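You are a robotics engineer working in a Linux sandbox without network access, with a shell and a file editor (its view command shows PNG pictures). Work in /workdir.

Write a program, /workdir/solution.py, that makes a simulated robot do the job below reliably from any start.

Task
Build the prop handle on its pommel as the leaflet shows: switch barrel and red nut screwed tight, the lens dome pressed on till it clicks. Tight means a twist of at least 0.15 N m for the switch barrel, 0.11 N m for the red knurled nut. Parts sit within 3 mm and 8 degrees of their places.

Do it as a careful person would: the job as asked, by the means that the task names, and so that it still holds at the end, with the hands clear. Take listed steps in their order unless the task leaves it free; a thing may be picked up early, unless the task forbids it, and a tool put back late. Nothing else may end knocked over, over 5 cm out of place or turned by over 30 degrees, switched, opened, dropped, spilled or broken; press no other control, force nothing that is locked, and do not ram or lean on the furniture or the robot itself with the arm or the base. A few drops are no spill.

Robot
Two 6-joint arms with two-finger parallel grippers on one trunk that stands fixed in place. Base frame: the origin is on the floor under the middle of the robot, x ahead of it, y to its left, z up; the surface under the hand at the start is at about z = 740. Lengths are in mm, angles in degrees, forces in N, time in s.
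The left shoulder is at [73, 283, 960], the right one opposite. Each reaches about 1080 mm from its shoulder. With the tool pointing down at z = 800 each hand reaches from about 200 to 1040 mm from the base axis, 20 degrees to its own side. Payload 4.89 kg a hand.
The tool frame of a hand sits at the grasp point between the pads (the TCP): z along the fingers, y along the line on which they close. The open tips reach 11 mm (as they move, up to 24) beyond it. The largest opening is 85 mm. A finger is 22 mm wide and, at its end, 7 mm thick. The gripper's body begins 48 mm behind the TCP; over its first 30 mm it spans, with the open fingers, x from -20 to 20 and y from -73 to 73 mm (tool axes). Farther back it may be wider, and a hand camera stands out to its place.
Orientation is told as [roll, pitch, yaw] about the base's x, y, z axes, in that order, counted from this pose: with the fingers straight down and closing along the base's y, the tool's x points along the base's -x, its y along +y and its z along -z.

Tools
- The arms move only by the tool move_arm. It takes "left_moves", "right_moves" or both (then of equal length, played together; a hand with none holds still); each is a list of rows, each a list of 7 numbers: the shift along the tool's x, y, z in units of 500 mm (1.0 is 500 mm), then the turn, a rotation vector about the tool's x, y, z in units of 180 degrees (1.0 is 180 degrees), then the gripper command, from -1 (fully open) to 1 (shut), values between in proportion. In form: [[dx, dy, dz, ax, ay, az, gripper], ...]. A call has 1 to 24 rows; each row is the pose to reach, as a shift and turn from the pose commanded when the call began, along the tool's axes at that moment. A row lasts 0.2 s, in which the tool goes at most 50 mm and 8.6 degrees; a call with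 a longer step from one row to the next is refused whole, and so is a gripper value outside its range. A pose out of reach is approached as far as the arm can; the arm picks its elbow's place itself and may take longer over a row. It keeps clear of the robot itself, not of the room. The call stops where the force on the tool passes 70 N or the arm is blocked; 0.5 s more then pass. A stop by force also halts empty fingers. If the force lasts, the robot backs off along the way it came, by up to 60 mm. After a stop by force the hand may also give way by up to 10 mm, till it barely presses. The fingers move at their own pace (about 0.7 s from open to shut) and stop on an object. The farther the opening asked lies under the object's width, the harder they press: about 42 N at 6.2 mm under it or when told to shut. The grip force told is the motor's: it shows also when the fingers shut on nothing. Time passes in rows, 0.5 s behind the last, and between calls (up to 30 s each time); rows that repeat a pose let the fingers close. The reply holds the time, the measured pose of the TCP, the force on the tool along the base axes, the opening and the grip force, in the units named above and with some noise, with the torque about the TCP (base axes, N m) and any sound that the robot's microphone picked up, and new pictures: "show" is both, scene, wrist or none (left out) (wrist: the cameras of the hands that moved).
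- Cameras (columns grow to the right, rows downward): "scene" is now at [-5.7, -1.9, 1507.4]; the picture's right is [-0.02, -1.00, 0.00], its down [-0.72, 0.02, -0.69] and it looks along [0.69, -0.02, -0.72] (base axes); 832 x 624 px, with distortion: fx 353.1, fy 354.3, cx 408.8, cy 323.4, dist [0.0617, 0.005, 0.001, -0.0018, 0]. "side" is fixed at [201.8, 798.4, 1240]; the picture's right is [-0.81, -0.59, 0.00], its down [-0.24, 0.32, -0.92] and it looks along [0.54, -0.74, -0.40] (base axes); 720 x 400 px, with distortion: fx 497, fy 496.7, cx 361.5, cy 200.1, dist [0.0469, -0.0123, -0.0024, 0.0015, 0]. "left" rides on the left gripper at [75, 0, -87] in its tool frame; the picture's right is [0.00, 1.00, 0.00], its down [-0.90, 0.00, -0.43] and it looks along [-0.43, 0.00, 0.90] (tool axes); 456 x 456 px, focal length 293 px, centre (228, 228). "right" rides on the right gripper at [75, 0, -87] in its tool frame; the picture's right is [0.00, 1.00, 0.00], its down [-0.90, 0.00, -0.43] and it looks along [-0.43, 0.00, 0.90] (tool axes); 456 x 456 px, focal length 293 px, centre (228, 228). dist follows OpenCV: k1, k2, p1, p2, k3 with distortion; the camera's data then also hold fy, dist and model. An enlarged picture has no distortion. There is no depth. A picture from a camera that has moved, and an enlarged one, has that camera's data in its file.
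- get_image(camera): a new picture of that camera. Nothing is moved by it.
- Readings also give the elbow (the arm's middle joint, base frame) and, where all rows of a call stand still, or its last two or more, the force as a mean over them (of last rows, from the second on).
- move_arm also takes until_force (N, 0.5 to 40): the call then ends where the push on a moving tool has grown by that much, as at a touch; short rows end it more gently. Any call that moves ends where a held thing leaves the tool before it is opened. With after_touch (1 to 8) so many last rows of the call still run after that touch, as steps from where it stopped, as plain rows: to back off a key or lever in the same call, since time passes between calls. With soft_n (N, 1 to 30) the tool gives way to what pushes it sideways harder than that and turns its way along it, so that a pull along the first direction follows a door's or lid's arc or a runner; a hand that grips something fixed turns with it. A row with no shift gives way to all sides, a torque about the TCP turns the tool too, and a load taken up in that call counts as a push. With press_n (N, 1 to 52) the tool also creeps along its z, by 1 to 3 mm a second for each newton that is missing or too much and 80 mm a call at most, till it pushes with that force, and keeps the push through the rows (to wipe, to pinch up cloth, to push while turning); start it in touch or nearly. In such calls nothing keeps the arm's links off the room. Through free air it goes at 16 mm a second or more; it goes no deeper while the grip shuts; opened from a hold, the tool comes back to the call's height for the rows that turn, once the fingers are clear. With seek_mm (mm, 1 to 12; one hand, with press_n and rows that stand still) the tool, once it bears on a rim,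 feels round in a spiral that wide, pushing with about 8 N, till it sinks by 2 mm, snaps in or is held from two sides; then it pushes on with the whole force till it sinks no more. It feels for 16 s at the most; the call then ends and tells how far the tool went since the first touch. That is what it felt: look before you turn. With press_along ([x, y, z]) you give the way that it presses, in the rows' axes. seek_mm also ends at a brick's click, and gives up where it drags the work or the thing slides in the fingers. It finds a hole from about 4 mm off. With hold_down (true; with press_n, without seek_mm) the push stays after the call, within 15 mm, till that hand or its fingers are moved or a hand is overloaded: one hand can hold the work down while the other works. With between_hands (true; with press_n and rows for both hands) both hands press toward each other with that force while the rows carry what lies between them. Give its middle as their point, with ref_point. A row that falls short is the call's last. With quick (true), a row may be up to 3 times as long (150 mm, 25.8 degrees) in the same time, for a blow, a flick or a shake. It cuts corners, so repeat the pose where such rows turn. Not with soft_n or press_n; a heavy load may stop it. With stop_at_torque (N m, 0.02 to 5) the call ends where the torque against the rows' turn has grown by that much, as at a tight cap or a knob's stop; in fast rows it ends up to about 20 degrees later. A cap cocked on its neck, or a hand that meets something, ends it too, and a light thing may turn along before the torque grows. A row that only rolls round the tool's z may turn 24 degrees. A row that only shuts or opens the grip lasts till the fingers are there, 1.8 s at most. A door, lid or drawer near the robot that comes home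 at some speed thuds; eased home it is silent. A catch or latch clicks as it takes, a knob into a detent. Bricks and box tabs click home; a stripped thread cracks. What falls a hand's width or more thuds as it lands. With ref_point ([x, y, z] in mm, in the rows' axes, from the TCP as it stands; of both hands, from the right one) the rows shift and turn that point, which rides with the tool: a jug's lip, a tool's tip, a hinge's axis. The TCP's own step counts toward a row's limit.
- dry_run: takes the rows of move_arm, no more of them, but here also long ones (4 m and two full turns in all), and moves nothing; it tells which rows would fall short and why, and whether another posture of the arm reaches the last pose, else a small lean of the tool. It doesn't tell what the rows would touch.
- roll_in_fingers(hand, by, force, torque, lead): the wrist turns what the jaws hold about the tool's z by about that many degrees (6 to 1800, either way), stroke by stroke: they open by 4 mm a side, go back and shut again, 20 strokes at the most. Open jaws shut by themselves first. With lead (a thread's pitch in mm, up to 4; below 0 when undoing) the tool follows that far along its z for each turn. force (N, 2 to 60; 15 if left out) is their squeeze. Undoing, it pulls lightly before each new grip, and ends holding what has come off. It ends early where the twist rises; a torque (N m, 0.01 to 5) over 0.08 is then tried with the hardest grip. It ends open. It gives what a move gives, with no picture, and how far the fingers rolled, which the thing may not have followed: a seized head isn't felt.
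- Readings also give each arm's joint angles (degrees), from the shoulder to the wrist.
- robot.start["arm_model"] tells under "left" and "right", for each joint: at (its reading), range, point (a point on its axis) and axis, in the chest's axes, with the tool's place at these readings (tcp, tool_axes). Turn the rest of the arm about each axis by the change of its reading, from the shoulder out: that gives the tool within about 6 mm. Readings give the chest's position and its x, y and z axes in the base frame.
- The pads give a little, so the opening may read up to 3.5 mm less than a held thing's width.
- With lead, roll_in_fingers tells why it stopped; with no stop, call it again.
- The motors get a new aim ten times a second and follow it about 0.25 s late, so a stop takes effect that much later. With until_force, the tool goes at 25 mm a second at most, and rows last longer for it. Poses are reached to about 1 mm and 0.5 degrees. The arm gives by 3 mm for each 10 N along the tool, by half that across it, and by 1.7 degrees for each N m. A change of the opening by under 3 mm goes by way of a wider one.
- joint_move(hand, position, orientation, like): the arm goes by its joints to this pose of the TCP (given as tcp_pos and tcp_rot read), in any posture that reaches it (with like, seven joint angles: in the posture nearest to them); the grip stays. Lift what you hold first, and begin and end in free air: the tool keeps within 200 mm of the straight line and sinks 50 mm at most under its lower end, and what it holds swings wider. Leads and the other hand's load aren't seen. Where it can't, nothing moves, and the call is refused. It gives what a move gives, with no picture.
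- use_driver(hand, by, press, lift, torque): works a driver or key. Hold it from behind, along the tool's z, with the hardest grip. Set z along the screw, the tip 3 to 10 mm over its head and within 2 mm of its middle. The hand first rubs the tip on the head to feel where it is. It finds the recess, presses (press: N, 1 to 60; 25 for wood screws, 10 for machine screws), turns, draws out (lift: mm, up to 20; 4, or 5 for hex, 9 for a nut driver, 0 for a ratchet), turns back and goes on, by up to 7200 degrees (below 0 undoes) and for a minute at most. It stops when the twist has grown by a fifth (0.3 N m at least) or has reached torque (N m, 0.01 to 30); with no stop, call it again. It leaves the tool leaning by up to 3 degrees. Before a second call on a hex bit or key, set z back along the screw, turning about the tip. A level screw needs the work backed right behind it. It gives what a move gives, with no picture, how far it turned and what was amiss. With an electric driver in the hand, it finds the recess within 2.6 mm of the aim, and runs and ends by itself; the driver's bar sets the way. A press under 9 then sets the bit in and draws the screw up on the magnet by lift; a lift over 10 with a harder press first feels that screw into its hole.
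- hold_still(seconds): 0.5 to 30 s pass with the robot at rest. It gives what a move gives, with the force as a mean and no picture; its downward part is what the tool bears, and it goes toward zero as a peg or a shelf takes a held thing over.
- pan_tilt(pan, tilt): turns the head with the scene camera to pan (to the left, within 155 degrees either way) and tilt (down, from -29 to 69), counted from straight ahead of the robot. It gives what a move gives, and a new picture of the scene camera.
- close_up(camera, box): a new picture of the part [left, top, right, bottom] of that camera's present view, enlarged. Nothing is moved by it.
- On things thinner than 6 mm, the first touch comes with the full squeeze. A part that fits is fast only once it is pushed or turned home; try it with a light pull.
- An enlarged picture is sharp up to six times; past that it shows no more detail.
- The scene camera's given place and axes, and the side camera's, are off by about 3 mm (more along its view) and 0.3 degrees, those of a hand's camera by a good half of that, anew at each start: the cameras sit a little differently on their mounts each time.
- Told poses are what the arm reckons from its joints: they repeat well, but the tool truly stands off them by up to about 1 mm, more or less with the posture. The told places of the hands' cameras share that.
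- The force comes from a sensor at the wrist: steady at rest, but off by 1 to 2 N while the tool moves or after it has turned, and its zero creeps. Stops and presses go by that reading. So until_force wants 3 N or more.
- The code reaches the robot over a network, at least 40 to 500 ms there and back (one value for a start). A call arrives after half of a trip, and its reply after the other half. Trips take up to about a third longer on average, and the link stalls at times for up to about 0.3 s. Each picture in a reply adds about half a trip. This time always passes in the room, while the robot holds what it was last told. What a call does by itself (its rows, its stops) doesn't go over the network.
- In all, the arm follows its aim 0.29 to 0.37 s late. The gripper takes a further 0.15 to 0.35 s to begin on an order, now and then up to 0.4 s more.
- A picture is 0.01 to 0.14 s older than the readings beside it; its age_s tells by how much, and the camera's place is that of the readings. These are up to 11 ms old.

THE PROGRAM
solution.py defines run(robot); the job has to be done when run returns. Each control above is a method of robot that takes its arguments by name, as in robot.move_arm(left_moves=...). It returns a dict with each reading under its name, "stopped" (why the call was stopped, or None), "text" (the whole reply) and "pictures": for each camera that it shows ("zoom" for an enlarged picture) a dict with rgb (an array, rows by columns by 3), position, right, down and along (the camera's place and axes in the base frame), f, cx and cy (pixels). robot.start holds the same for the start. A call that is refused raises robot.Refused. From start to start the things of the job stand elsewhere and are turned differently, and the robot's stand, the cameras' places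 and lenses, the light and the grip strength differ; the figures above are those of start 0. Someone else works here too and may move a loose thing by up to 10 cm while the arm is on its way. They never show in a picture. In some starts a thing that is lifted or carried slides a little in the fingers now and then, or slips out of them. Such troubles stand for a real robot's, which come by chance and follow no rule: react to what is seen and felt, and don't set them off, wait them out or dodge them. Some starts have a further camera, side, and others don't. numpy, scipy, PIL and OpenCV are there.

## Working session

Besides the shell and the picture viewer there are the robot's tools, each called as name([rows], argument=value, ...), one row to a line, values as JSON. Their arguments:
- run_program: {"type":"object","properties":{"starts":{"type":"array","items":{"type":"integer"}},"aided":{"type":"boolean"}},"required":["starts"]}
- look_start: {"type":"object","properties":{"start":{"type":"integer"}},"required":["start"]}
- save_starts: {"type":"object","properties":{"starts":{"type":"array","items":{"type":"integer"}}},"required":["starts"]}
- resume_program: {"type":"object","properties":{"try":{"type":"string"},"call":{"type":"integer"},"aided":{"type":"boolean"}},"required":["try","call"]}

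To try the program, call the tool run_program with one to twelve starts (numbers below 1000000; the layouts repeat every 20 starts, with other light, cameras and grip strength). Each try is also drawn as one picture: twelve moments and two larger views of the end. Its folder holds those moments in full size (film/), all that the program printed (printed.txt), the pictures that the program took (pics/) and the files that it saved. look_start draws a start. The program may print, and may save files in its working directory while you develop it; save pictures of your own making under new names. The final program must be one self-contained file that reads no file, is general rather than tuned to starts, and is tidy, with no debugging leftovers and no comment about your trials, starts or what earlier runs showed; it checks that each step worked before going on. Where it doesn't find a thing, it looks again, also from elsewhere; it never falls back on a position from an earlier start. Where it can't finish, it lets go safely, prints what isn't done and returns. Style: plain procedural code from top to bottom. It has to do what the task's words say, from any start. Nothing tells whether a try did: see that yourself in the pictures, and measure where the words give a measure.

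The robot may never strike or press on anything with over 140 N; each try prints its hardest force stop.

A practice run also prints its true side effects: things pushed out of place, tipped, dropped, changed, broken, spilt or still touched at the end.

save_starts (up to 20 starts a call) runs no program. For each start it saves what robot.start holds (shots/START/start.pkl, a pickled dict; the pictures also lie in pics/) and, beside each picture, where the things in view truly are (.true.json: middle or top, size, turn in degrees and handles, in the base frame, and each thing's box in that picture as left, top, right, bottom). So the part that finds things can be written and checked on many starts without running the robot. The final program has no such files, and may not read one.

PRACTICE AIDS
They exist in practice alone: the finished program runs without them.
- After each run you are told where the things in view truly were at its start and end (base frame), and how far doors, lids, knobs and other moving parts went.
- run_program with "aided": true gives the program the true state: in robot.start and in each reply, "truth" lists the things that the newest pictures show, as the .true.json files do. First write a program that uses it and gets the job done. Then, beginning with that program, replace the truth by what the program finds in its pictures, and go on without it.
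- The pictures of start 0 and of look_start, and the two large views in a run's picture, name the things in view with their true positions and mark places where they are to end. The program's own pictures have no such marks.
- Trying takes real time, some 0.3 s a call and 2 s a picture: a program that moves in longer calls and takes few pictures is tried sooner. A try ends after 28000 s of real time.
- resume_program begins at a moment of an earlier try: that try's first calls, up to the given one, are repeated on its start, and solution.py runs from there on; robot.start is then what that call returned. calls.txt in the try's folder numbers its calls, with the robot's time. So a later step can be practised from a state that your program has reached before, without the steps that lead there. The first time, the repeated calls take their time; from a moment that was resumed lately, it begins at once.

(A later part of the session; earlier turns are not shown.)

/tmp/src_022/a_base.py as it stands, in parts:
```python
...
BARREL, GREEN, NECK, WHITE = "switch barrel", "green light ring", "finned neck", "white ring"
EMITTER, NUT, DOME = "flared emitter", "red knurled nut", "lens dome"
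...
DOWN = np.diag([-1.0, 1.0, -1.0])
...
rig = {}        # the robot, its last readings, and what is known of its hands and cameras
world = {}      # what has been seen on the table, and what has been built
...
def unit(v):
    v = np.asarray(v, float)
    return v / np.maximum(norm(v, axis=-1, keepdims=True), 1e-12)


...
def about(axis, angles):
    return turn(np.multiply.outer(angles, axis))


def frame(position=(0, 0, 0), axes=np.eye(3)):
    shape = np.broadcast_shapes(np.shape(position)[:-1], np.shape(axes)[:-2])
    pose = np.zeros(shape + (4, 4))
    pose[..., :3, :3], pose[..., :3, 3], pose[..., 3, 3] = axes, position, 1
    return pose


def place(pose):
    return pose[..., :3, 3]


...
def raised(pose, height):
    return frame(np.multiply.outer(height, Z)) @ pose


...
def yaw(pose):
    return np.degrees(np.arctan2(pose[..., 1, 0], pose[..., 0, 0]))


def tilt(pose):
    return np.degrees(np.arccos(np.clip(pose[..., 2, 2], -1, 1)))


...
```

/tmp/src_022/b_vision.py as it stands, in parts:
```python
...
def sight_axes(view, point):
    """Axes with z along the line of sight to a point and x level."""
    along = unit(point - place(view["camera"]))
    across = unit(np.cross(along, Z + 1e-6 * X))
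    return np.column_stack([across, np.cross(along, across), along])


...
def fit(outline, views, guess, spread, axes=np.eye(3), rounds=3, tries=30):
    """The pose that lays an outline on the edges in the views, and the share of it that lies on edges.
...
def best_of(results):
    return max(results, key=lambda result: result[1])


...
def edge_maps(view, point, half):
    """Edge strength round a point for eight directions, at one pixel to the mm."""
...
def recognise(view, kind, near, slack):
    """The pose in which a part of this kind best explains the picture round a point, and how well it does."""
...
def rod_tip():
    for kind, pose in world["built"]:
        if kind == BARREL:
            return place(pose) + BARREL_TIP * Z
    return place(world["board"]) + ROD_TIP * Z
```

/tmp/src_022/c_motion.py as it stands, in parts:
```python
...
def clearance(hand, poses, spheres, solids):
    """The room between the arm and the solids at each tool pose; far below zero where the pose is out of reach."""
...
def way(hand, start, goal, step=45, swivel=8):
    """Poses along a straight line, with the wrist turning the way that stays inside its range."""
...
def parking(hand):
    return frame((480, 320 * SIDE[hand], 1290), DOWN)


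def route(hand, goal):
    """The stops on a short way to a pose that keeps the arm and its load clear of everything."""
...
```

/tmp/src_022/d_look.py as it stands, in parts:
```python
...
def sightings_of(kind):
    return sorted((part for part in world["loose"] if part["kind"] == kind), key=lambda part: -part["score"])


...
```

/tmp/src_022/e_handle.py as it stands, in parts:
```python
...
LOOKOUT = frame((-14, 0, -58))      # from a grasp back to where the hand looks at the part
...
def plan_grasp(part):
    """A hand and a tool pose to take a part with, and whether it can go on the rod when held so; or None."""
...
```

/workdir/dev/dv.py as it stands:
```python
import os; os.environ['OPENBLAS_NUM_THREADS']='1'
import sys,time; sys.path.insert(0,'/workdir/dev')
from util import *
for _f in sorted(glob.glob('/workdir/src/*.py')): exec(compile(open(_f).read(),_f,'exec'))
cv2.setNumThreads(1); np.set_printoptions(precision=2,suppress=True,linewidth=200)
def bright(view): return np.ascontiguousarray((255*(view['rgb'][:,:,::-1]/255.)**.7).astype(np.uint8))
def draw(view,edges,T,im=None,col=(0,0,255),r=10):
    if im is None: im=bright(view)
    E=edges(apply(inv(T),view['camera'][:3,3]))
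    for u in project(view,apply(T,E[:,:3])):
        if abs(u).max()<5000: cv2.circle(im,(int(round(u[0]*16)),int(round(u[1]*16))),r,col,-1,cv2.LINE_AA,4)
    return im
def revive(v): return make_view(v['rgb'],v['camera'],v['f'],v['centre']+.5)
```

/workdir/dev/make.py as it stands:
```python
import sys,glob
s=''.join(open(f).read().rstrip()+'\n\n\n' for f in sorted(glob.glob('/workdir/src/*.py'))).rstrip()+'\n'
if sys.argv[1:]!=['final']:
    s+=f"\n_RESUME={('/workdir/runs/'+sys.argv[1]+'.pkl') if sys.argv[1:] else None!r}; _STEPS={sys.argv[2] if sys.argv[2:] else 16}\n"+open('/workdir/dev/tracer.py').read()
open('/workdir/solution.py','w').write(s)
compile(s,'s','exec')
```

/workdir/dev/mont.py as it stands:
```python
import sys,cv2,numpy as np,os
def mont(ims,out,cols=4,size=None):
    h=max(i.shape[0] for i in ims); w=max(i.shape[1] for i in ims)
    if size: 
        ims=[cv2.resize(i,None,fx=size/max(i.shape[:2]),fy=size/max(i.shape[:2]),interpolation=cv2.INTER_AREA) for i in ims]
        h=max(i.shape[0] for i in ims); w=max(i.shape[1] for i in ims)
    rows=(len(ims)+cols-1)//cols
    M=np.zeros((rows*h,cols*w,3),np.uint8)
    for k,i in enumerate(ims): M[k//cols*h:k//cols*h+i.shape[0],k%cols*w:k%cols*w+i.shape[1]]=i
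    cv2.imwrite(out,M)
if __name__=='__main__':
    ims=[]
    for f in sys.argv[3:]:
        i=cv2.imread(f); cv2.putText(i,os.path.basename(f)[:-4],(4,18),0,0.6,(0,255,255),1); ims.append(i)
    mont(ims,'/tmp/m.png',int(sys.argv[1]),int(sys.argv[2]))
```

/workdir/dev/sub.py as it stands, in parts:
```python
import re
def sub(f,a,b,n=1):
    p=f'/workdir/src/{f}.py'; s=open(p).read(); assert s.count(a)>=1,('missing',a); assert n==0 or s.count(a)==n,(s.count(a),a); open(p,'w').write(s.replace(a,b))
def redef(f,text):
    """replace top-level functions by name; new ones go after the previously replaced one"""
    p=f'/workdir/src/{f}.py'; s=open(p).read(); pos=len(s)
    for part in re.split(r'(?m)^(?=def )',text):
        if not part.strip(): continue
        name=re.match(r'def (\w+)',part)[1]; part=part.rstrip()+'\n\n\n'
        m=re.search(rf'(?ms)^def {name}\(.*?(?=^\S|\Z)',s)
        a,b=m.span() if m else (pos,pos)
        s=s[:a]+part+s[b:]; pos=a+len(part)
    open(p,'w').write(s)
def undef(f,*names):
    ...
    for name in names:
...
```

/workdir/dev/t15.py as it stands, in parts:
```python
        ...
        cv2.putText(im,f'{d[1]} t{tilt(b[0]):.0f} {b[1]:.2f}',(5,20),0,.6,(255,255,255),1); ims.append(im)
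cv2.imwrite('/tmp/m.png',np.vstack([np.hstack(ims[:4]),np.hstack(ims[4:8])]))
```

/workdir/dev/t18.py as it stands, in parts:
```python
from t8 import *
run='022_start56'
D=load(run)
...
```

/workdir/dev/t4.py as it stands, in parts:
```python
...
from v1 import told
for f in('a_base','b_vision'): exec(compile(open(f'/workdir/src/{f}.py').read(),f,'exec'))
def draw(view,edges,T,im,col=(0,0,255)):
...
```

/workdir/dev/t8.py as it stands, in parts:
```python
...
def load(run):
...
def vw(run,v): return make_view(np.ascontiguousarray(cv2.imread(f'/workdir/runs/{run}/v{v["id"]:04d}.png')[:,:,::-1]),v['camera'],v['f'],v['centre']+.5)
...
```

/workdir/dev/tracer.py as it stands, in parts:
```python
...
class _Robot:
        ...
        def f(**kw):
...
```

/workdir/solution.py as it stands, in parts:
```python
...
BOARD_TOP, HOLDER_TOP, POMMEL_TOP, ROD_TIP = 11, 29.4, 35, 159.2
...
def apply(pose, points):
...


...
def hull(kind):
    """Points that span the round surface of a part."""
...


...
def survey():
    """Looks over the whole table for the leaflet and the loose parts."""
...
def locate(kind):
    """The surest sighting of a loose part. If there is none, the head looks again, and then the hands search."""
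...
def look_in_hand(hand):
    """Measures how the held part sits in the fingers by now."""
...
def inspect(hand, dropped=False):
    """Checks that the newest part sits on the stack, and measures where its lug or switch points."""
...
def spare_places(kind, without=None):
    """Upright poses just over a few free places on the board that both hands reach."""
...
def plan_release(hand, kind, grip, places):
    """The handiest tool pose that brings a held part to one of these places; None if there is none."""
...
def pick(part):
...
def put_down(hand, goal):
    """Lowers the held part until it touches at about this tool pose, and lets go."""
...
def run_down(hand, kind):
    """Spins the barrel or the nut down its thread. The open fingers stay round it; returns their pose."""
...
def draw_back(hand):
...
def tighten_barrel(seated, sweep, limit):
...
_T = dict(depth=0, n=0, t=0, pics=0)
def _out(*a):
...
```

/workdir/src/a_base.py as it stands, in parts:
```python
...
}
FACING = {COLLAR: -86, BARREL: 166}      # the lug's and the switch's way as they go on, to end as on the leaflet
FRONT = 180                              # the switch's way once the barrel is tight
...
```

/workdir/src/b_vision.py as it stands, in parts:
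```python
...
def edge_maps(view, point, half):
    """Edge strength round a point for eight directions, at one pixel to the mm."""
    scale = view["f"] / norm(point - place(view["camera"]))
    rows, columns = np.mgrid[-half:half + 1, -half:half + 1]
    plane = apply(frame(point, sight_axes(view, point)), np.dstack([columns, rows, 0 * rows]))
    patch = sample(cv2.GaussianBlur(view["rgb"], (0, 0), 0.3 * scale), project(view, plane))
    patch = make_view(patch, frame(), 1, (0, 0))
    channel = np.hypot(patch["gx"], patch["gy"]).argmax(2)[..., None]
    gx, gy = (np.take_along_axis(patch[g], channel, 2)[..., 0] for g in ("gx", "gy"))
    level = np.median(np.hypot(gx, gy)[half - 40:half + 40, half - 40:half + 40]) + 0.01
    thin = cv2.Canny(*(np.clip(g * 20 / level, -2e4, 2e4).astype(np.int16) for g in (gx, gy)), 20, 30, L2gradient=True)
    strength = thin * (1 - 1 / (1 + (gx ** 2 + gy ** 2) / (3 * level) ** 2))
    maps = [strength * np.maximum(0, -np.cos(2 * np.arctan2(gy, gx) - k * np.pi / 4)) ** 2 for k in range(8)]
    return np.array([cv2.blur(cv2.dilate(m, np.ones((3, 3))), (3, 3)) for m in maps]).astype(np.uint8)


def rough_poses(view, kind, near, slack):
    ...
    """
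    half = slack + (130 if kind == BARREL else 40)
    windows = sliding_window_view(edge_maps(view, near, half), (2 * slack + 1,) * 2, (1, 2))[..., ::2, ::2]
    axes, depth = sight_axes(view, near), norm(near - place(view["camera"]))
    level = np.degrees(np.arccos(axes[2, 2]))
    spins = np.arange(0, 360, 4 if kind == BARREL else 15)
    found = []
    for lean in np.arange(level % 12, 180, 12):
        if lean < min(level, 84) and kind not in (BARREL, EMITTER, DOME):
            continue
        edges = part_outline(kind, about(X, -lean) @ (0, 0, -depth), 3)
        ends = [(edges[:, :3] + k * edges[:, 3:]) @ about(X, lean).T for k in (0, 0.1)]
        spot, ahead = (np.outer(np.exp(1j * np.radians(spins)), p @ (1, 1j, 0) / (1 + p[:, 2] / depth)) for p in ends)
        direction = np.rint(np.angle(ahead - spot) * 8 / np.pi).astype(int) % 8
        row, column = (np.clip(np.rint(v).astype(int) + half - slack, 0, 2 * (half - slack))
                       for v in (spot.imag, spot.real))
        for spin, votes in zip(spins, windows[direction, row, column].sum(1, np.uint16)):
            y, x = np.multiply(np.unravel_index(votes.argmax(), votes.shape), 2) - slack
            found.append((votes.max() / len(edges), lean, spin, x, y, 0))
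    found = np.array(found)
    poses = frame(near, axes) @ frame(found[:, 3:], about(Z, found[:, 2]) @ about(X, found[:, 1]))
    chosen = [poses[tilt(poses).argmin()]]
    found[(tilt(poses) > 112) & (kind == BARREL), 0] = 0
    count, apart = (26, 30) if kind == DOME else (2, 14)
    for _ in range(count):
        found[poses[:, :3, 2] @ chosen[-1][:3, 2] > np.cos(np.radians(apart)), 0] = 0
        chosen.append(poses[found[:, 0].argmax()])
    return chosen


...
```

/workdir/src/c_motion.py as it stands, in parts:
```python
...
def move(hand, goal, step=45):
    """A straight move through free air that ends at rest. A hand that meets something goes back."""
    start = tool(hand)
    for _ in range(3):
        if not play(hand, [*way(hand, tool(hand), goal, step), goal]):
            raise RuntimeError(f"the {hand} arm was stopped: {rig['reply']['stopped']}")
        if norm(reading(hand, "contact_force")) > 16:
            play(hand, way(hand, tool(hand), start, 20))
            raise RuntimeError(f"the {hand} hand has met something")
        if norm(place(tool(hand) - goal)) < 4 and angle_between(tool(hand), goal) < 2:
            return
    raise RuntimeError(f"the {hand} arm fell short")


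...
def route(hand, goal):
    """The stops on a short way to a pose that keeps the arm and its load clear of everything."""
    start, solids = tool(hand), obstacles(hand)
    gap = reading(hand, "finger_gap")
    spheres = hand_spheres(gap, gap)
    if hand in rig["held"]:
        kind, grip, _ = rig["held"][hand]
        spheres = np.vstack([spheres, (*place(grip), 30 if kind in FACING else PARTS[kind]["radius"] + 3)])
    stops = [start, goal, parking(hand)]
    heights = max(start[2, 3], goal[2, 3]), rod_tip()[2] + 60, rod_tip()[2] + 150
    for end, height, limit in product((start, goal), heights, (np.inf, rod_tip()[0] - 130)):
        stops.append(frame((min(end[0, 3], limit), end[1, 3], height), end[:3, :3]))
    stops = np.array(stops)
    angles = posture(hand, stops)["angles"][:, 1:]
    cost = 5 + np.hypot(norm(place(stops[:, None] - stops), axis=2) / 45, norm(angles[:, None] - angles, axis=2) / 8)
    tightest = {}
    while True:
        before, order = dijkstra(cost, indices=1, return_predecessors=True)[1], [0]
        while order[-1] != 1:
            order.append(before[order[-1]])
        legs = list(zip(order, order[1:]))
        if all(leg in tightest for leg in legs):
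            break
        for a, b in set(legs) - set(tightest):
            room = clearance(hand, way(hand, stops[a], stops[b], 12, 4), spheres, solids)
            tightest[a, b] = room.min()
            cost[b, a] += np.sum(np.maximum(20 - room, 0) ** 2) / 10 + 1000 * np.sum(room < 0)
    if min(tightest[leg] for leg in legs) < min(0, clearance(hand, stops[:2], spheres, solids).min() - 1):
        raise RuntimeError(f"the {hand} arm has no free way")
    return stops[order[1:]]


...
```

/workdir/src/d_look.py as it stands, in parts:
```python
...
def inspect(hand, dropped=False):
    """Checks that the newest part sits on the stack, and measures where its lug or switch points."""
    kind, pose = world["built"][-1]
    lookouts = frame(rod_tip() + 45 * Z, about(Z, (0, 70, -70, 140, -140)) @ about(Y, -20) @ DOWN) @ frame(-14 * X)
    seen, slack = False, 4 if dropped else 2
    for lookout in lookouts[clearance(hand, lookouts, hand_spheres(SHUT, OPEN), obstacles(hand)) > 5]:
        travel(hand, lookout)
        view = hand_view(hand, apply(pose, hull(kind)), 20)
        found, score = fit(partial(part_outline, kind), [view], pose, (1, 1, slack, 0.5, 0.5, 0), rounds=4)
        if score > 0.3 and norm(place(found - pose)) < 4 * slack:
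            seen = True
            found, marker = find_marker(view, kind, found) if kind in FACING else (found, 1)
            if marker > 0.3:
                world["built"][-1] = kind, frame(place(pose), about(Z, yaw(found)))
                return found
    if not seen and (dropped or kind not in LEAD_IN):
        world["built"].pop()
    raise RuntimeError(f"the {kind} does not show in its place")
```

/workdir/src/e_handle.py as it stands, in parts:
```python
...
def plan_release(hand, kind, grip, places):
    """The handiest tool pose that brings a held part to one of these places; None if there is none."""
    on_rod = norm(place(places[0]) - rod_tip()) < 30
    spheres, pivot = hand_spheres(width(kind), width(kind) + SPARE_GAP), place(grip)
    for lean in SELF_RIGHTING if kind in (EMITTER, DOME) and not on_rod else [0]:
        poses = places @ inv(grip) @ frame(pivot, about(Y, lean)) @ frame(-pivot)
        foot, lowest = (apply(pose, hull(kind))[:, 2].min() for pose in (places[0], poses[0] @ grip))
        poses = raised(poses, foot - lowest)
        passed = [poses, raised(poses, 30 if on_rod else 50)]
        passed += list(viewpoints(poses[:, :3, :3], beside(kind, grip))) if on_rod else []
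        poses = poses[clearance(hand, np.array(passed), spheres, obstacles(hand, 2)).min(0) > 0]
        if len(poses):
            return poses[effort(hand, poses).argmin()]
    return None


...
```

```bash
cd /workdir/dev; python - <<'E'
from sub import *
sub('c_motion','"contact_force")) > 16:','"contact_force")) > 30:')
sub('c_motion','''    stops = [start, goal, parking(hand)]
    heights = max(start[2, 3], goal[2, 3]), rod_tip()[2] + 60, rod_tip()[2] + 150
    for end, height, limit in product((start, goal), heights, (np.inf, rod_tip()[0] - 130)):
        stops.append(frame((min(end[0, 3], limit), end[1, 3], height), end[:3, :3]))
    stops = np.array(stops)
''','''    stops, tip = [start, goal, parking(hand)], rod_tip()
    allowed = min(0, clearance(hand, np.array([start, goal]), spheres, solids).min() - 1)
    for aside in (0, 60, -60, 150, -150):
        for end in (start, goal):
            x, y, z = place(end)
            heights = {z, max(start[2, 3], goal[2, 3]), tip[2] + 60, tip[2] + 150}
            stops += [frame(point, end[:3, :3]) for point in product({x, min(x, tip[0] - 130)}, [y + aside], heights)]
        order, room = shortest_way(hand, np.array(stops), spheres, solids)
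        if room >= allowed:
            return [stops[k] for k in order]
    raise RuntimeError(f"the {hand} arm has no free way")


def shortest_way(hand, stops, spheres, solids):
    """The best order of stops from the first to the second one, and the least room on that way."""
''')
sub('c_motion','''        if all(leg in tightest for leg in legs):
            break
''','''        if all(leg in tightest for leg in legs):
            return order[1:], min(tightest[leg] for leg in legs)
''')
sub('c_motion','''    if min(tightest[leg] for leg in legs) < min(0, clearance(hand, stops[:2], spheres, solids).min() - 1):
        raise RuntimeError(f"the {hand} arm has no free way")
    return stops[order[1:]]
''','')
sub('d_look','''    lookouts = frame(rod_tip() + 45 * Z, about(Z, (0, 70, -70, 140, -140)) @ about(Y, -20) @ DOWN) @ frame(-14 * X)
''','''    lean, spin = np.array(list(product((-20, -4), (0, 70, -70, 140, -140)))).T
    lookouts = frame(rod_tip() + 45 * Z, about(Z, spin) @ about(Y, lean) @ DOWN) @ frame(-14 * X)
''')
sub('e_handle','''        passed = [poses, raised(poses, 30 if on_rod else 50)]
''','''        passed = [poses, raised(poses, max(30, rod_tip()[2] + 150 - poses[0, 2, 3]) if kind == BARREL and on_rod else 30 if on_rod else 50)]
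''')
E
cat > t19.py <<'E'
from t8 import *
import glob
run='022_start54'
def setpose(hand,T,gap):
    rig.setdefault('reply',{}); rig['reply'][hand+'_tcp_pos']=place(T); rig['reply'][hand+'_tcp_rot']=Rotation.from_matrix(T[:3,:3]@DOWN).as_euler('xyz',degrees=True); rig['reply'][hand+'_finger_gap']=gap
if __name__=='__main__':
  fs=sorted(glob.glob(f'/workdir/runs/{run}/state*.pkl'),key=lambda f:int(f.split('state')[-1][:-4]))
  r,w=pickle.load(open(fs[-1],'rb')); rig.update(r); world.update(w)
  print(place(world['leaflet']),yaw(world['leaflet']))
  T=frame((878.8,-107.1,821),about(Z,27)@DOWN); setpose('right',T,20.8); setpose('left',parking('left'),85)
  world['loose']=[]; rig['held']['right']=(DOME,frame((0,0,17.3),DOWN),T)
  t0=time.time(); R=route('right',frame((662.5,-132.9,825),about(Z,30)@DOWN)); print([place(p) for p in R],time.time()-t0)
  rig['held']={}
  r,w=pickle.load(open(f'/workdir/runs/{run}/state806.pkl','rb')); world.update(w); setpose('right',parking('right'),45)
  p=plan_grasp(sightings_of(WHITE)[0]); t0=time.time(); R=route('right',p[1]@LOOKOUT); print([place(p) for p in R],time.time()-t0)
E
python t19.py
```

```text
[965.36 -30.72 739.41] 3.3115032565142224
[array([ 878.8, -167.1,  821. ]), array([ 658.44, -167.1 ,  825.  ]), array([ 662.5, -132.9,  825. ])] 0.8179857730865479
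[array([ 886.72, -138.83,  831.3 ]), array([886.72, -78.83, 831.3 ])] 0.36402297019958496
```

```bash
cd /workdir/dev; python - <<'E'
from sub import *
sub('e_handle','''max(30, rod_tip()[2] + 150 - poses[0, 2, 3]) if kind == BARREL and on_rod else 30 if on_rod else 50)]''','''50 if not on_rod else 78 if kind == BARREL else 30)]''')
sub('b_vision','''    count, apart = (26, 30) if kind == DOME else (2, 14)
    for _ in range(count):
        found[poses[:, :3, 2] @ chosen[-1][:3, 2] > np.cos(np.radians(apart)), 0] = 0
        chosen.append(poses[found[:, 0].argmax()])
    return chosen
''','''    on_side = poses[np.argmax(found[:, 0] * (np.abs(tilt(poses) - 90) < 9))]
    count, apart = (26, 30) if kind == DOME else (6 if depth < 300 else 2, 14)
    for _ in range(count):
        alike = poses[:, :3, 2] @ chosen[-1][:3, 2]
        found[(alike if kind in ONE_WAY_UP else np.abs(alike)) > np.cos(np.radians(apart)), 0] = 0
        chosen.append(poses[found[:, 0].argmax()])
    return chosen + [on_side]
''')
sub('b_vision','kind not in (BARREL, EMITTER, DOME)','kind not in ONE_WAY_UP',2)
sub('a_base','''FACING = {''','''ONE_WAY_UP = BARREL, EMITTER, DOME
FACING = {''')
E
python t18.py; cat t17.py
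```

```text
[ 675.11 -294.5   763.88] [0. 0. 1.] -> [ 675.2  -294.6   764.24] [ 0.06 -0.03  1.  ] 0.21648968394211418 0.5307434679546387
[ 675.11 -294.5   763.88] [-0.33  0.89  0.31] -> [ 673.9  -291.16  753.61] [-0.19  0.93  0.31] 0.3972182126287716 0.39650843664025764
[ 682.56 -285.79  766.01] [-0.07  0.95  0.3 ] -> [ 683.58 -283.88  763.83] [-0.04  0.94  0.34] 0.10850334550561444 0.8002004492275314
[ 675.11 -294.5   763.88] [ 0.35 -0.05  0.94] -> [ 674.58 -293.84  759.7 ] [0.33 0.02 0.95] 0.19869417431382816 0.5139109054077089
[ 676.99 -293.81  763.88] [-0.23 -0.26  0.94] -> [ 675.3  -292.5   757.73] [-0.17 -0.3   0.94] 0.1905915356404161 0.5199612034568545
[ 674.47 -292.74  764.59] [ 0.14 -0.65  0.75] -> [ 674.95 -292.32  766.16] [ 0.15 -0.75  0.64] 0.23771458394972927 0.5527945752678602
[ 675.7 -290.3  765.3] [ 0.11 -0.99  0.02] -> [ 674.63 -290.73  765.38] [ 0.2  -0.98  0.  ] 0.7209397221881588 0.5098575313843496
[ 675.7 -290.3  765.3] [ 0.11 -0.99  0.02] -> [ 674.63 -290.73  765.38] [ 0.2  -0.98  0.  ] 0.7209161581895291 0.5098575313843496
0.5520527876996317 [-0.12  0.33 -0.93] 4.887745102828726
[ 675.37 -294.02  763.87] [ 0. -0.  1.] -> [ 675.01 -295.49  763.09] [-0.1   0.03  0.99] 0.20510208924785528 0.5186954199236766
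[ 677.36 -294.2   763.87] [-0.18  0.94  0.3 ] -> [ 677.96 -294.17  764.2 ] [-0.17  0.94  0.3 ] 0.20238896623894295 0.40949165336312265
[ 665.74 -289.41  765.3 ] [-0.42  0.87  0.26] -> [ 664.03 -285.33  755.22] [-0.38  0.86  0.33] 0.08219497039793008 0.9347523920794568
[ 675.37 -294.02  763.87] [-0.26 -0.08  0.96] -> [ 676.22 -294.57  762.47] [-0.24  0.06  0.97] 0.2023737695510384 0.5102777977310197
[ 675.37 -294.02  763.87] [-0.04 -0.5   0.87] -> [ 675.42 -293.54  764.72] [-0.03 -0.61  0.79] 0.21736645625116527 0.576934855705406
[ 675.37 -294.02  763.87] [ 0.11 -0.29  0.95] -> [ 675.25 -293.82  764.06] [ 0.06 -0.36  0.93] 0.19553542044052247 0.557842261312228
[ 675.37 -294.02  763.87] [ 0.2  -0.59  0.78] -> [ 675.05 -291.71  758.82] [ 0.2  -0.55  0.81] 0.19929978337322954 0.5678503651446809
[ 677.03 -297.92  762.43] [ 0.15 -0.99  0.01] -> [ 676.46 -295.9   758.5 ] [ 0.21 -0.98  0.02] 0.27616633713885136 0.4411682059080744
0.16647533708774961 [ 0.03  0.36 -0.93] 4.882974429550735
from t8 import *
from util import truth
for run in sys.argv[1:]:
    D=load(run); s=int(run.split('start')[1]); T=[t for t in truth(s)]
    for d in D:
        if d[0]=='view' and 'board' in d[3] and d[2]['camera'][2,3]>1450: break
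    view=vw(run,d[2]); world.clear(); world.update(d[3]); world['loose']=[]; world['built']=[]; world['setbacks']=int(os.environ.get('SB',0))
    board=fit(board_outline,[view],world['board'],(10,10,4,.3,.3,1.5),rounds=5,tries=120)[0]
    view['camera']=world['board']@inv(board)@view['camera']
    world['leaflet']=[x for x in D if x[0]=='view' and 'leaflet' in x[3]][0][3]['leaflet']
    t0=time.time(); find_parts(view,still_loose()); bad=[]
    for p in world['loose']:
        e=min([norm(np.subtract(t['centre'],place(p['pose']))[:2]) for t in T if p['kind'] in t['name']] or [999])
        if e>10: bad.append((p['kind'],round(e),round(p['score'],2)))
    print(run,len(world['loose']),bad,[(round(tilt(p['pose'])),round(p['score'],2)) for p in world['loose'] if p['kind'] in (DOME,GREEN)],'%.1fs'%(time.time()-t0))
```

```bash
cd /workdir/dev; cat > t20.py <<'E'
from t8 import *
run='022_start56'
D=load(run)
d=[d for d in D if d[0]=='view' and d[1]==461][0]
world.update(d[3]); v=vw(run,d[2]); near=np.array([675.7,-290.3,765.3])
z=unit([0.2,-0.98,0]); T=frame((674.63,-290.73,765.38),np.column_stack([Z,np.cross(z,Z),z]))
q,s=fit(partial(part_outline,WHITE),[v],T,(1.5,1.5,6,6,6,6),sight_axes(v,near),tries=16); print(place(q),q[:3,2],s)
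im=draw(v,partial(part_outline,WHITE,step=3),q,r=24)
m=edge_maps(v,near,50)
e=cv2.cvtColor(cv2.resize(m.max(0),im.shape[1::-1]),cv2.COLOR_GRAY2BGR)
cv2.imwrite('/tmp/m.png',np.hstack([im,e]))
E
python t20.py
```

```text
[ 674.65 -290.99  765.6 ] [ 0.2  -0.98 -0.  ] 0.6908368870276772
```

View /tmp/m.png

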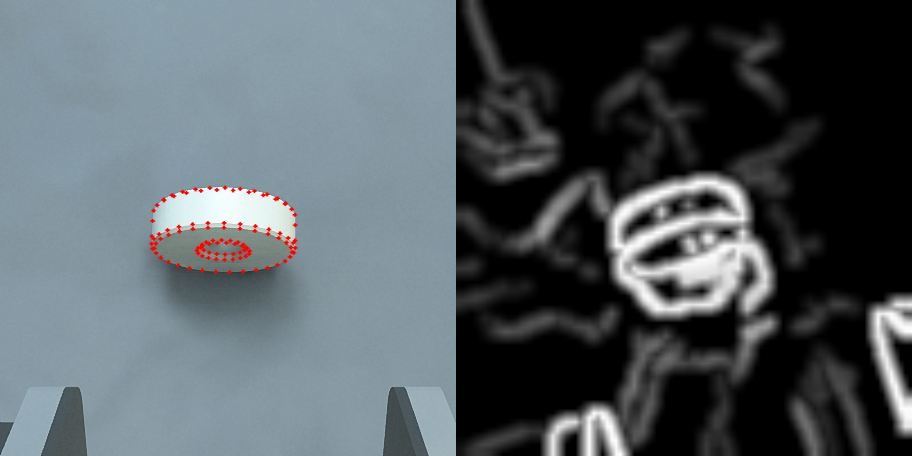

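```bash
cd /workdir/dev; python - <<'E'
from sub import *
sub('b_vision','''    level = np.median(np.hypot(gx, gy)[half - 40:half + 40, half - 40:half + 40]) + 0.01
''','''    usual, strong = np.percentile(np.hypot(gx, gy)[half - 40:half + 40, half - 40:half + 40], (50, 99))
    level = max(usual, strong / 25, 0.01)
''')
E
python t18.py | cut -c1-130
cat > t21.py <<'E'
# regression of close-up recognition on stored views
from t8 import *
from multiprocessing import Pool
def one(run):
    D=load(run); W={d[1]:d[3] for d in D if d[0]=='view'}; out=[]; best={}
    for d in D:
        if d[0]=='recognise' and d[3][3] in (10,30): 
            k=d[3][0]['id']
            if k not in best or d[5][1]>best[k][5][1]: best[k]=d
    for k,d in list(best.items())[::int(os.environ.get('EV',1))]:
        world.update(W[k]); v=vw(run,d[3][0]); t0=time.time()
        p,s=best_of(recognise(v,d[3][1],d[3][2],sl) for sl in (10,30))
        out.append((run,k,d[3][1],round(float(d[5][1]),2),round(float(s),2),round(float(norm(place(p-d[5][0]))),1),round(float(tilt(d[5][0]))),round(float(tilt(p))),round(time.time()-t0,2)))
    return out
if __name__=='__main__':
    R=sum(Pool(2).map(one,sys.argv[1:]),[])
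    print(len(R),'mean old/new',np.mean([r[3] for r in R]),np.mean([r[4] for r in R]),'time',np.mean([r[-1] for r in R]))
    for r in R:
        if r[5]>1.2 or r[4]<.5 or abs(r[6]-r[7])>4: print(*r)
E
time python t21.py 022_start{50,51,52,53,54,55,56,57,58,59,62}; python t17.py 022_start{50,51,52,53,54,55,56,57,58,59,62}
```

```text
[ 675.11 -294.5   763.88] [0. 0. 1.] -> [ 675.2  -294.6   764.24] [ 0.06 -0.03  1.  ] 0.21648968394211418 0.5307434679546387
[ 674.47 -292.74  764.59] [ 0.32 -0.86 -0.4 ] -> [ 675.1  -292.97  765.6 ] [ 0.17 -0.91 -0.37] 0.4125630591741012 0.40312446487318
[ 682.56 -285.79  766.01] [-0.07  0.95  0.3 ] -> [ 683.58 -283.88  763.83] [-0.04  0.94  0.34] 0.10850334550561444 0.8002004492275
[ 675.11 -294.5   763.88] [ 0.35 -0.05  0.94] -> [ 674.58 -293.84  759.7 ] [0.33 0.02 0.95] 0.19869417431382816 0.5139109054077089
[ 676.99 -293.81  763.88] [-0.23 -0.26  0.94] -> [ 675.3  -292.5   757.73] [-0.17 -0.3   0.94] 0.1905915356404161 0.51996120345685
[ 675.7 -290.3  765.3] [ 0.11 -0.99  0.02] -> [ 674.63 -290.73  765.38] [ 0.2  -0.98  0.  ] 0.7209074972054789 0.5098575313843496
[ 674.47 -292.74  764.59] [ 0.14 -0.65  0.75] -> [ 675.02 -292.82  767.44] [ 0.17 -0.75  0.64] 0.2275266633478814 0.55330013053913
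[ 675.7 -290.3  765.3] [ 0.11 -0.99  0.02] -> [ 674.63 -290.73  765.38] [ 0.2  -0.98  0.  ] 0.7209161581895291 0.5098575313843496
0.5520517518288663 [-0.12  0.33 -0.93] 4.887745102828726
[ 675.37 -294.02  763.87] [ 0. -0.  1.] -> [ 675.01 -295.49  763.09] [-0.1   0.03  0.99] 0.20510208924785528 0.5186954199236766
[ 677.36 -294.2   763.87] [-0.18  0.94  0.3 ] -> [ 677.96 -294.17  764.2 ] [-0.17  0.94  0.3 ] 0.20238896623894295 0.4094916533631
[ 665.74 -289.41  765.3 ] [-0.42  0.87  0.26] -> [ 664.03 -285.33  755.22] [-0.38  0.86  0.33] 0.08219497039793008 0.9347523920794
[ 675.37 -294.02  763.87] [-0.04 -0.5   0.87] -> [ 675.25 -293.96  766.18] [-0.08 -0.54  0.84] 0.1966059834266988 0.57922661900563
[ 675.37 -294.02  763.87] [-0.26 -0.08  0.96] -> [ 676.4  -294.37  762.06] [-0.28  0.05  0.96] 0.2180885973994561 0.51119103697257
[ 675.37 -294.02  763.87] [ 0.11 -0.29  0.95] -> [ 675.25 -293.82  764.06] [ 0.06 -0.36  0.93] 0.19553542044052247 0.5578422613122
[ 675.7 -290.3  765.3] [ 0.15 -0.99  0.01] -> [ 674.66 -290.98  765.58] [ 0.2  -0.98 -0.  ] 0.6947680649795098 0.5535671521120107
[ 675.7 -290.3  765.3] [ 0.15 -0.99  0.01] -> [ 674.66 -290.98  765.58] [ 0.2  -0.98 -0.  ] 0.6947575312100465 0.5530370403245881
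0.5608230822365404 [ 0.03  0.36 -0.93] 4.882974429550735
212 mean old/new 0.6897169811320756 0.7029716981132077 time 0.5751415094339621
022_start50 242 switch barrel 0.47 0.47 0.3 0 0 1.28
022_start52 234 switch barrel 0.43 0.45 0.2 0 0 1.2
022_start53 276 switch barrel 0.45 0.47 0.3 0 0 0.82
022_start56 453 white ring 0.17 0.55 10.4 0 90 0.27
022_start56 461 white ring 0.16 0.56 4.4 0 90 0.27
022_start56 509 white ring 0.17 0.54 4.8 0 90 0.27
022_start56 517 white ring 0.17 0.54 6.4 0 90 0.29
022_start56 566 white ring 0.34 0.57 2.2 81 90 0.28
022_start59 224 switch barrel 0.35 0.35 0.0 90 90 0.98
022_start59 478 white ring 0.47 0.8 6.3 0 24 0.29
022_start59 482 white ring 0.45 0.8 3.9 39 24 0.3
022_start50 17 [('flared emitter', 314, np.float64(0.39))] [(0, np.float64(0.78)), (0, np.float64(0.71))] 10.3s
022_start51 16 [] [(0, np.float64(0.76)), (56, np.float64(0.5))] 8.7s
022_start52 16 [('belt collar', 11, np.float64(0.77))] [(0, np.float64(0.8)), (0, np.float64(0.73))] 10.0s
022_start53 16 [('lens dome', 12, np.float64(0.78))] [(0, np.float64(0.83)), (0, np.float64(0.78))] 10.0s
022_start54 16 [('lens dome', 12, np.float64(0.79))] [(0, np.float64(0.79)), (0, np.float64(0.78))] 9.1s
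022_start55 16 [] [(0, np.float64(0.8)), (0, np.float64(0.75))] 8.7s
022_start56 17 [('belt collar', 469, np.float64(0.46))] [(0, np.float64(0.82)), (0, np.float64(0.8))] 10.4s
022_start57 20 [('belt collar', 470, np.float64(0.46)), ('white ring', 326, np.float64(0.46)), ('flared emitter', 172, np.float64(0.36)), ('lens dome', 416, np.float64(0.34))] [(34, np.float64(0.77)), (0, np.float64(0.74)), (0, np.float64(0.34))] 12.9s
022_start58 17 [('belt collar', 345, np.float64(0.39))] [(0, np.float64(0.78)), (0, np.float64(0.77))] 8.9s
022_start59 16 [('switch barrel', 35, np.float64(0.57))] [(0, np.float64(0.83)), (0, np.float64(0.75))] 9.3s
022_start62 17 [('white ring', 210, np.float64(0.38))] [(0, np.float64(0.8)), (49, np.float64(0.72))] 10.1s
real	1m7.808s
user	2m4.617s
sys	0m0.315s
```

```bash
cd /workdir; python - <<'E'
import json,glob
f=sorted(glob.glob('shots/0/pics/*scene*.true.json'))[0]; j=json.load(open(f)); print(type(j)); print(json.dumps(j)[:900])
E
grep -n "def truth" -A8 dev/util.py
```

```text
<class 'dict'>
{"time_s": 0.0, "things": [{"name": "belt collar", "centre": [596.0, 353.0, 752.0], "size": [49.0, 36.0, 10.0], "yaw": 157.0, "tilt": 21, "foot_top_z": [737.0, 767.0], "box": [261, 348, 278, 367]}, {"name": "leather grip ring", "centre": [753.0, 337.0, 760.0], "size": [33.0, 33.0, 18.0], "yaw": -173.0, "tilt": 0, "foot_top_z": [751.0, 769.0], "box": [281, 308, 294, 320]}, {"name": "brass spacer", "centre": [737.0, 406.0, 744.0], "size": [35.0, 35.0, 8.0], "yaw": -115.0, "tilt": 0, "foot_top_z": [740.0, 748.0], "box": [258, 317, 271, 327]}, {"name": "leather grip ring", "centre": [650.0, 279.0, 760.0], "size": [33.0, 33.0, 18.0], "yaw": -19.0, "tilt": 0, "foot_top_z": [751.0, 769.0], "box": [294, 334, 308, 346]}, {"name": "brass spacer", "centre": [581.0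, -76.0, 744.0], "size": [35.0, 35.0, 8.0], "yaw": 135.0, "tilt": 0, "foot_top_z": [740.0, 748.0], "box": [423, 355, 436, 367]}, {"name":
16:def truth(s):
17-    d={}
18-    for f in sorted(glob.glob(f'/workdir/shots/{s%20}/pics/*.true.json')):
19-        for t in json.load(open(f))['things']: d[(t['name'],tuple(t['centre']))]=t
20-    return list(d.values())
21-def readlog(d):
22-    out=[]
23-    with open(f'/workdir/runs/{d}/log.pkl','rb') as f:
24-        while True:
```

```bash
cd /workdir; cat > dev/x_awk.py <<'E'

_b2 = build
def _stack():
    r = rig['robot'].get_image(camera='scene'); T = r['truth']; T = T['things'] if isinstance(T, dict) else T
    S = sorted([t for t in T if 'centre' in t and norm(np.subtract(t['centre'][:2], rod_tip()[:2])) < 12], key=lambda t: t['centre'][2])
    return ' '.join(f"{t['centre'][2]:.0f}/{t['yaw']:.0f}" for t in S)
def _lay(kind, lean):
    global rod_places
    keep = rod_places
    part = locate(kind)
    P = spare_places(kind, part['pose']) @ frame(axes=about(Y, -lean))
    P = raised(P, world['board'][2, 3] + BOARD_TOP + 4 - apply(P[0], hull(kind))[:, 2].min())
    rod_places = lambda k: P
    part['stood'] = True
    SR = globals()['SELF_RIGHTING']; globals()['SELF_RIGHTING'] = (0,)
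    try:
        hand, direct = pick(part)
        goal = plan_release(hand, kind, look_in_hand(hand), P)
    finally: rod_places = keep; globals()['SELF_RIGHTING'] = SR
    if goal is None: raise RuntimeError('dev: cannot lay')
    put_down(hand, goal); world['loose'].pop()
def build(kind):
    if _T.get('laid') != world['done']:
        _T['laid'] = world['done']
        g = np.random.default_rng(int(abs(rig['robot'].start['pictures']['scene']['f']) * 1000) + world['done'])
        if g.random() < _AWK.get(kind, 0.6):
            _out('LAY', kind); _lay(kind, 90); what = 90
            if kind == EMITTER and g.random() < 0.5: survey(); _lay(kind, 180); what = 180
            print('laid', kind[:6], what, end='; '); survey(); _out('LAID')
    return _b2(kind)
E
cat > dev/x_curve.py <<'E'

def fasten_barrel(hand):
    t = 0
    for k in range(8):
        if t < 0.1: run_down(hand, BARREL); draw_back(hand)
        seated = inspect(hand); _out('CURVE', f'T{t:.2f} y{yaw(seated) % 360:.0f}', _stack())
        if t > 0.8 or 'crack' in rig['heard'] or k == 7: break
        t = tighten_barrel(seated, 45, 0.3 if t < 0.27 else 0.55 if t < 0.5 else 0.85)
E
python dev/make.py; cat dev/x_awk.py dev/x_curve.py >> solution.py; echo "_AWK={LEATHER:.12,BRASS:.15,COLLAR:.4,GUARD:.4,BARREL:0,EMITTER:.9,DOME:.9}" >> solution.py; python -c "import solution"
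```

```text
(no output)
```

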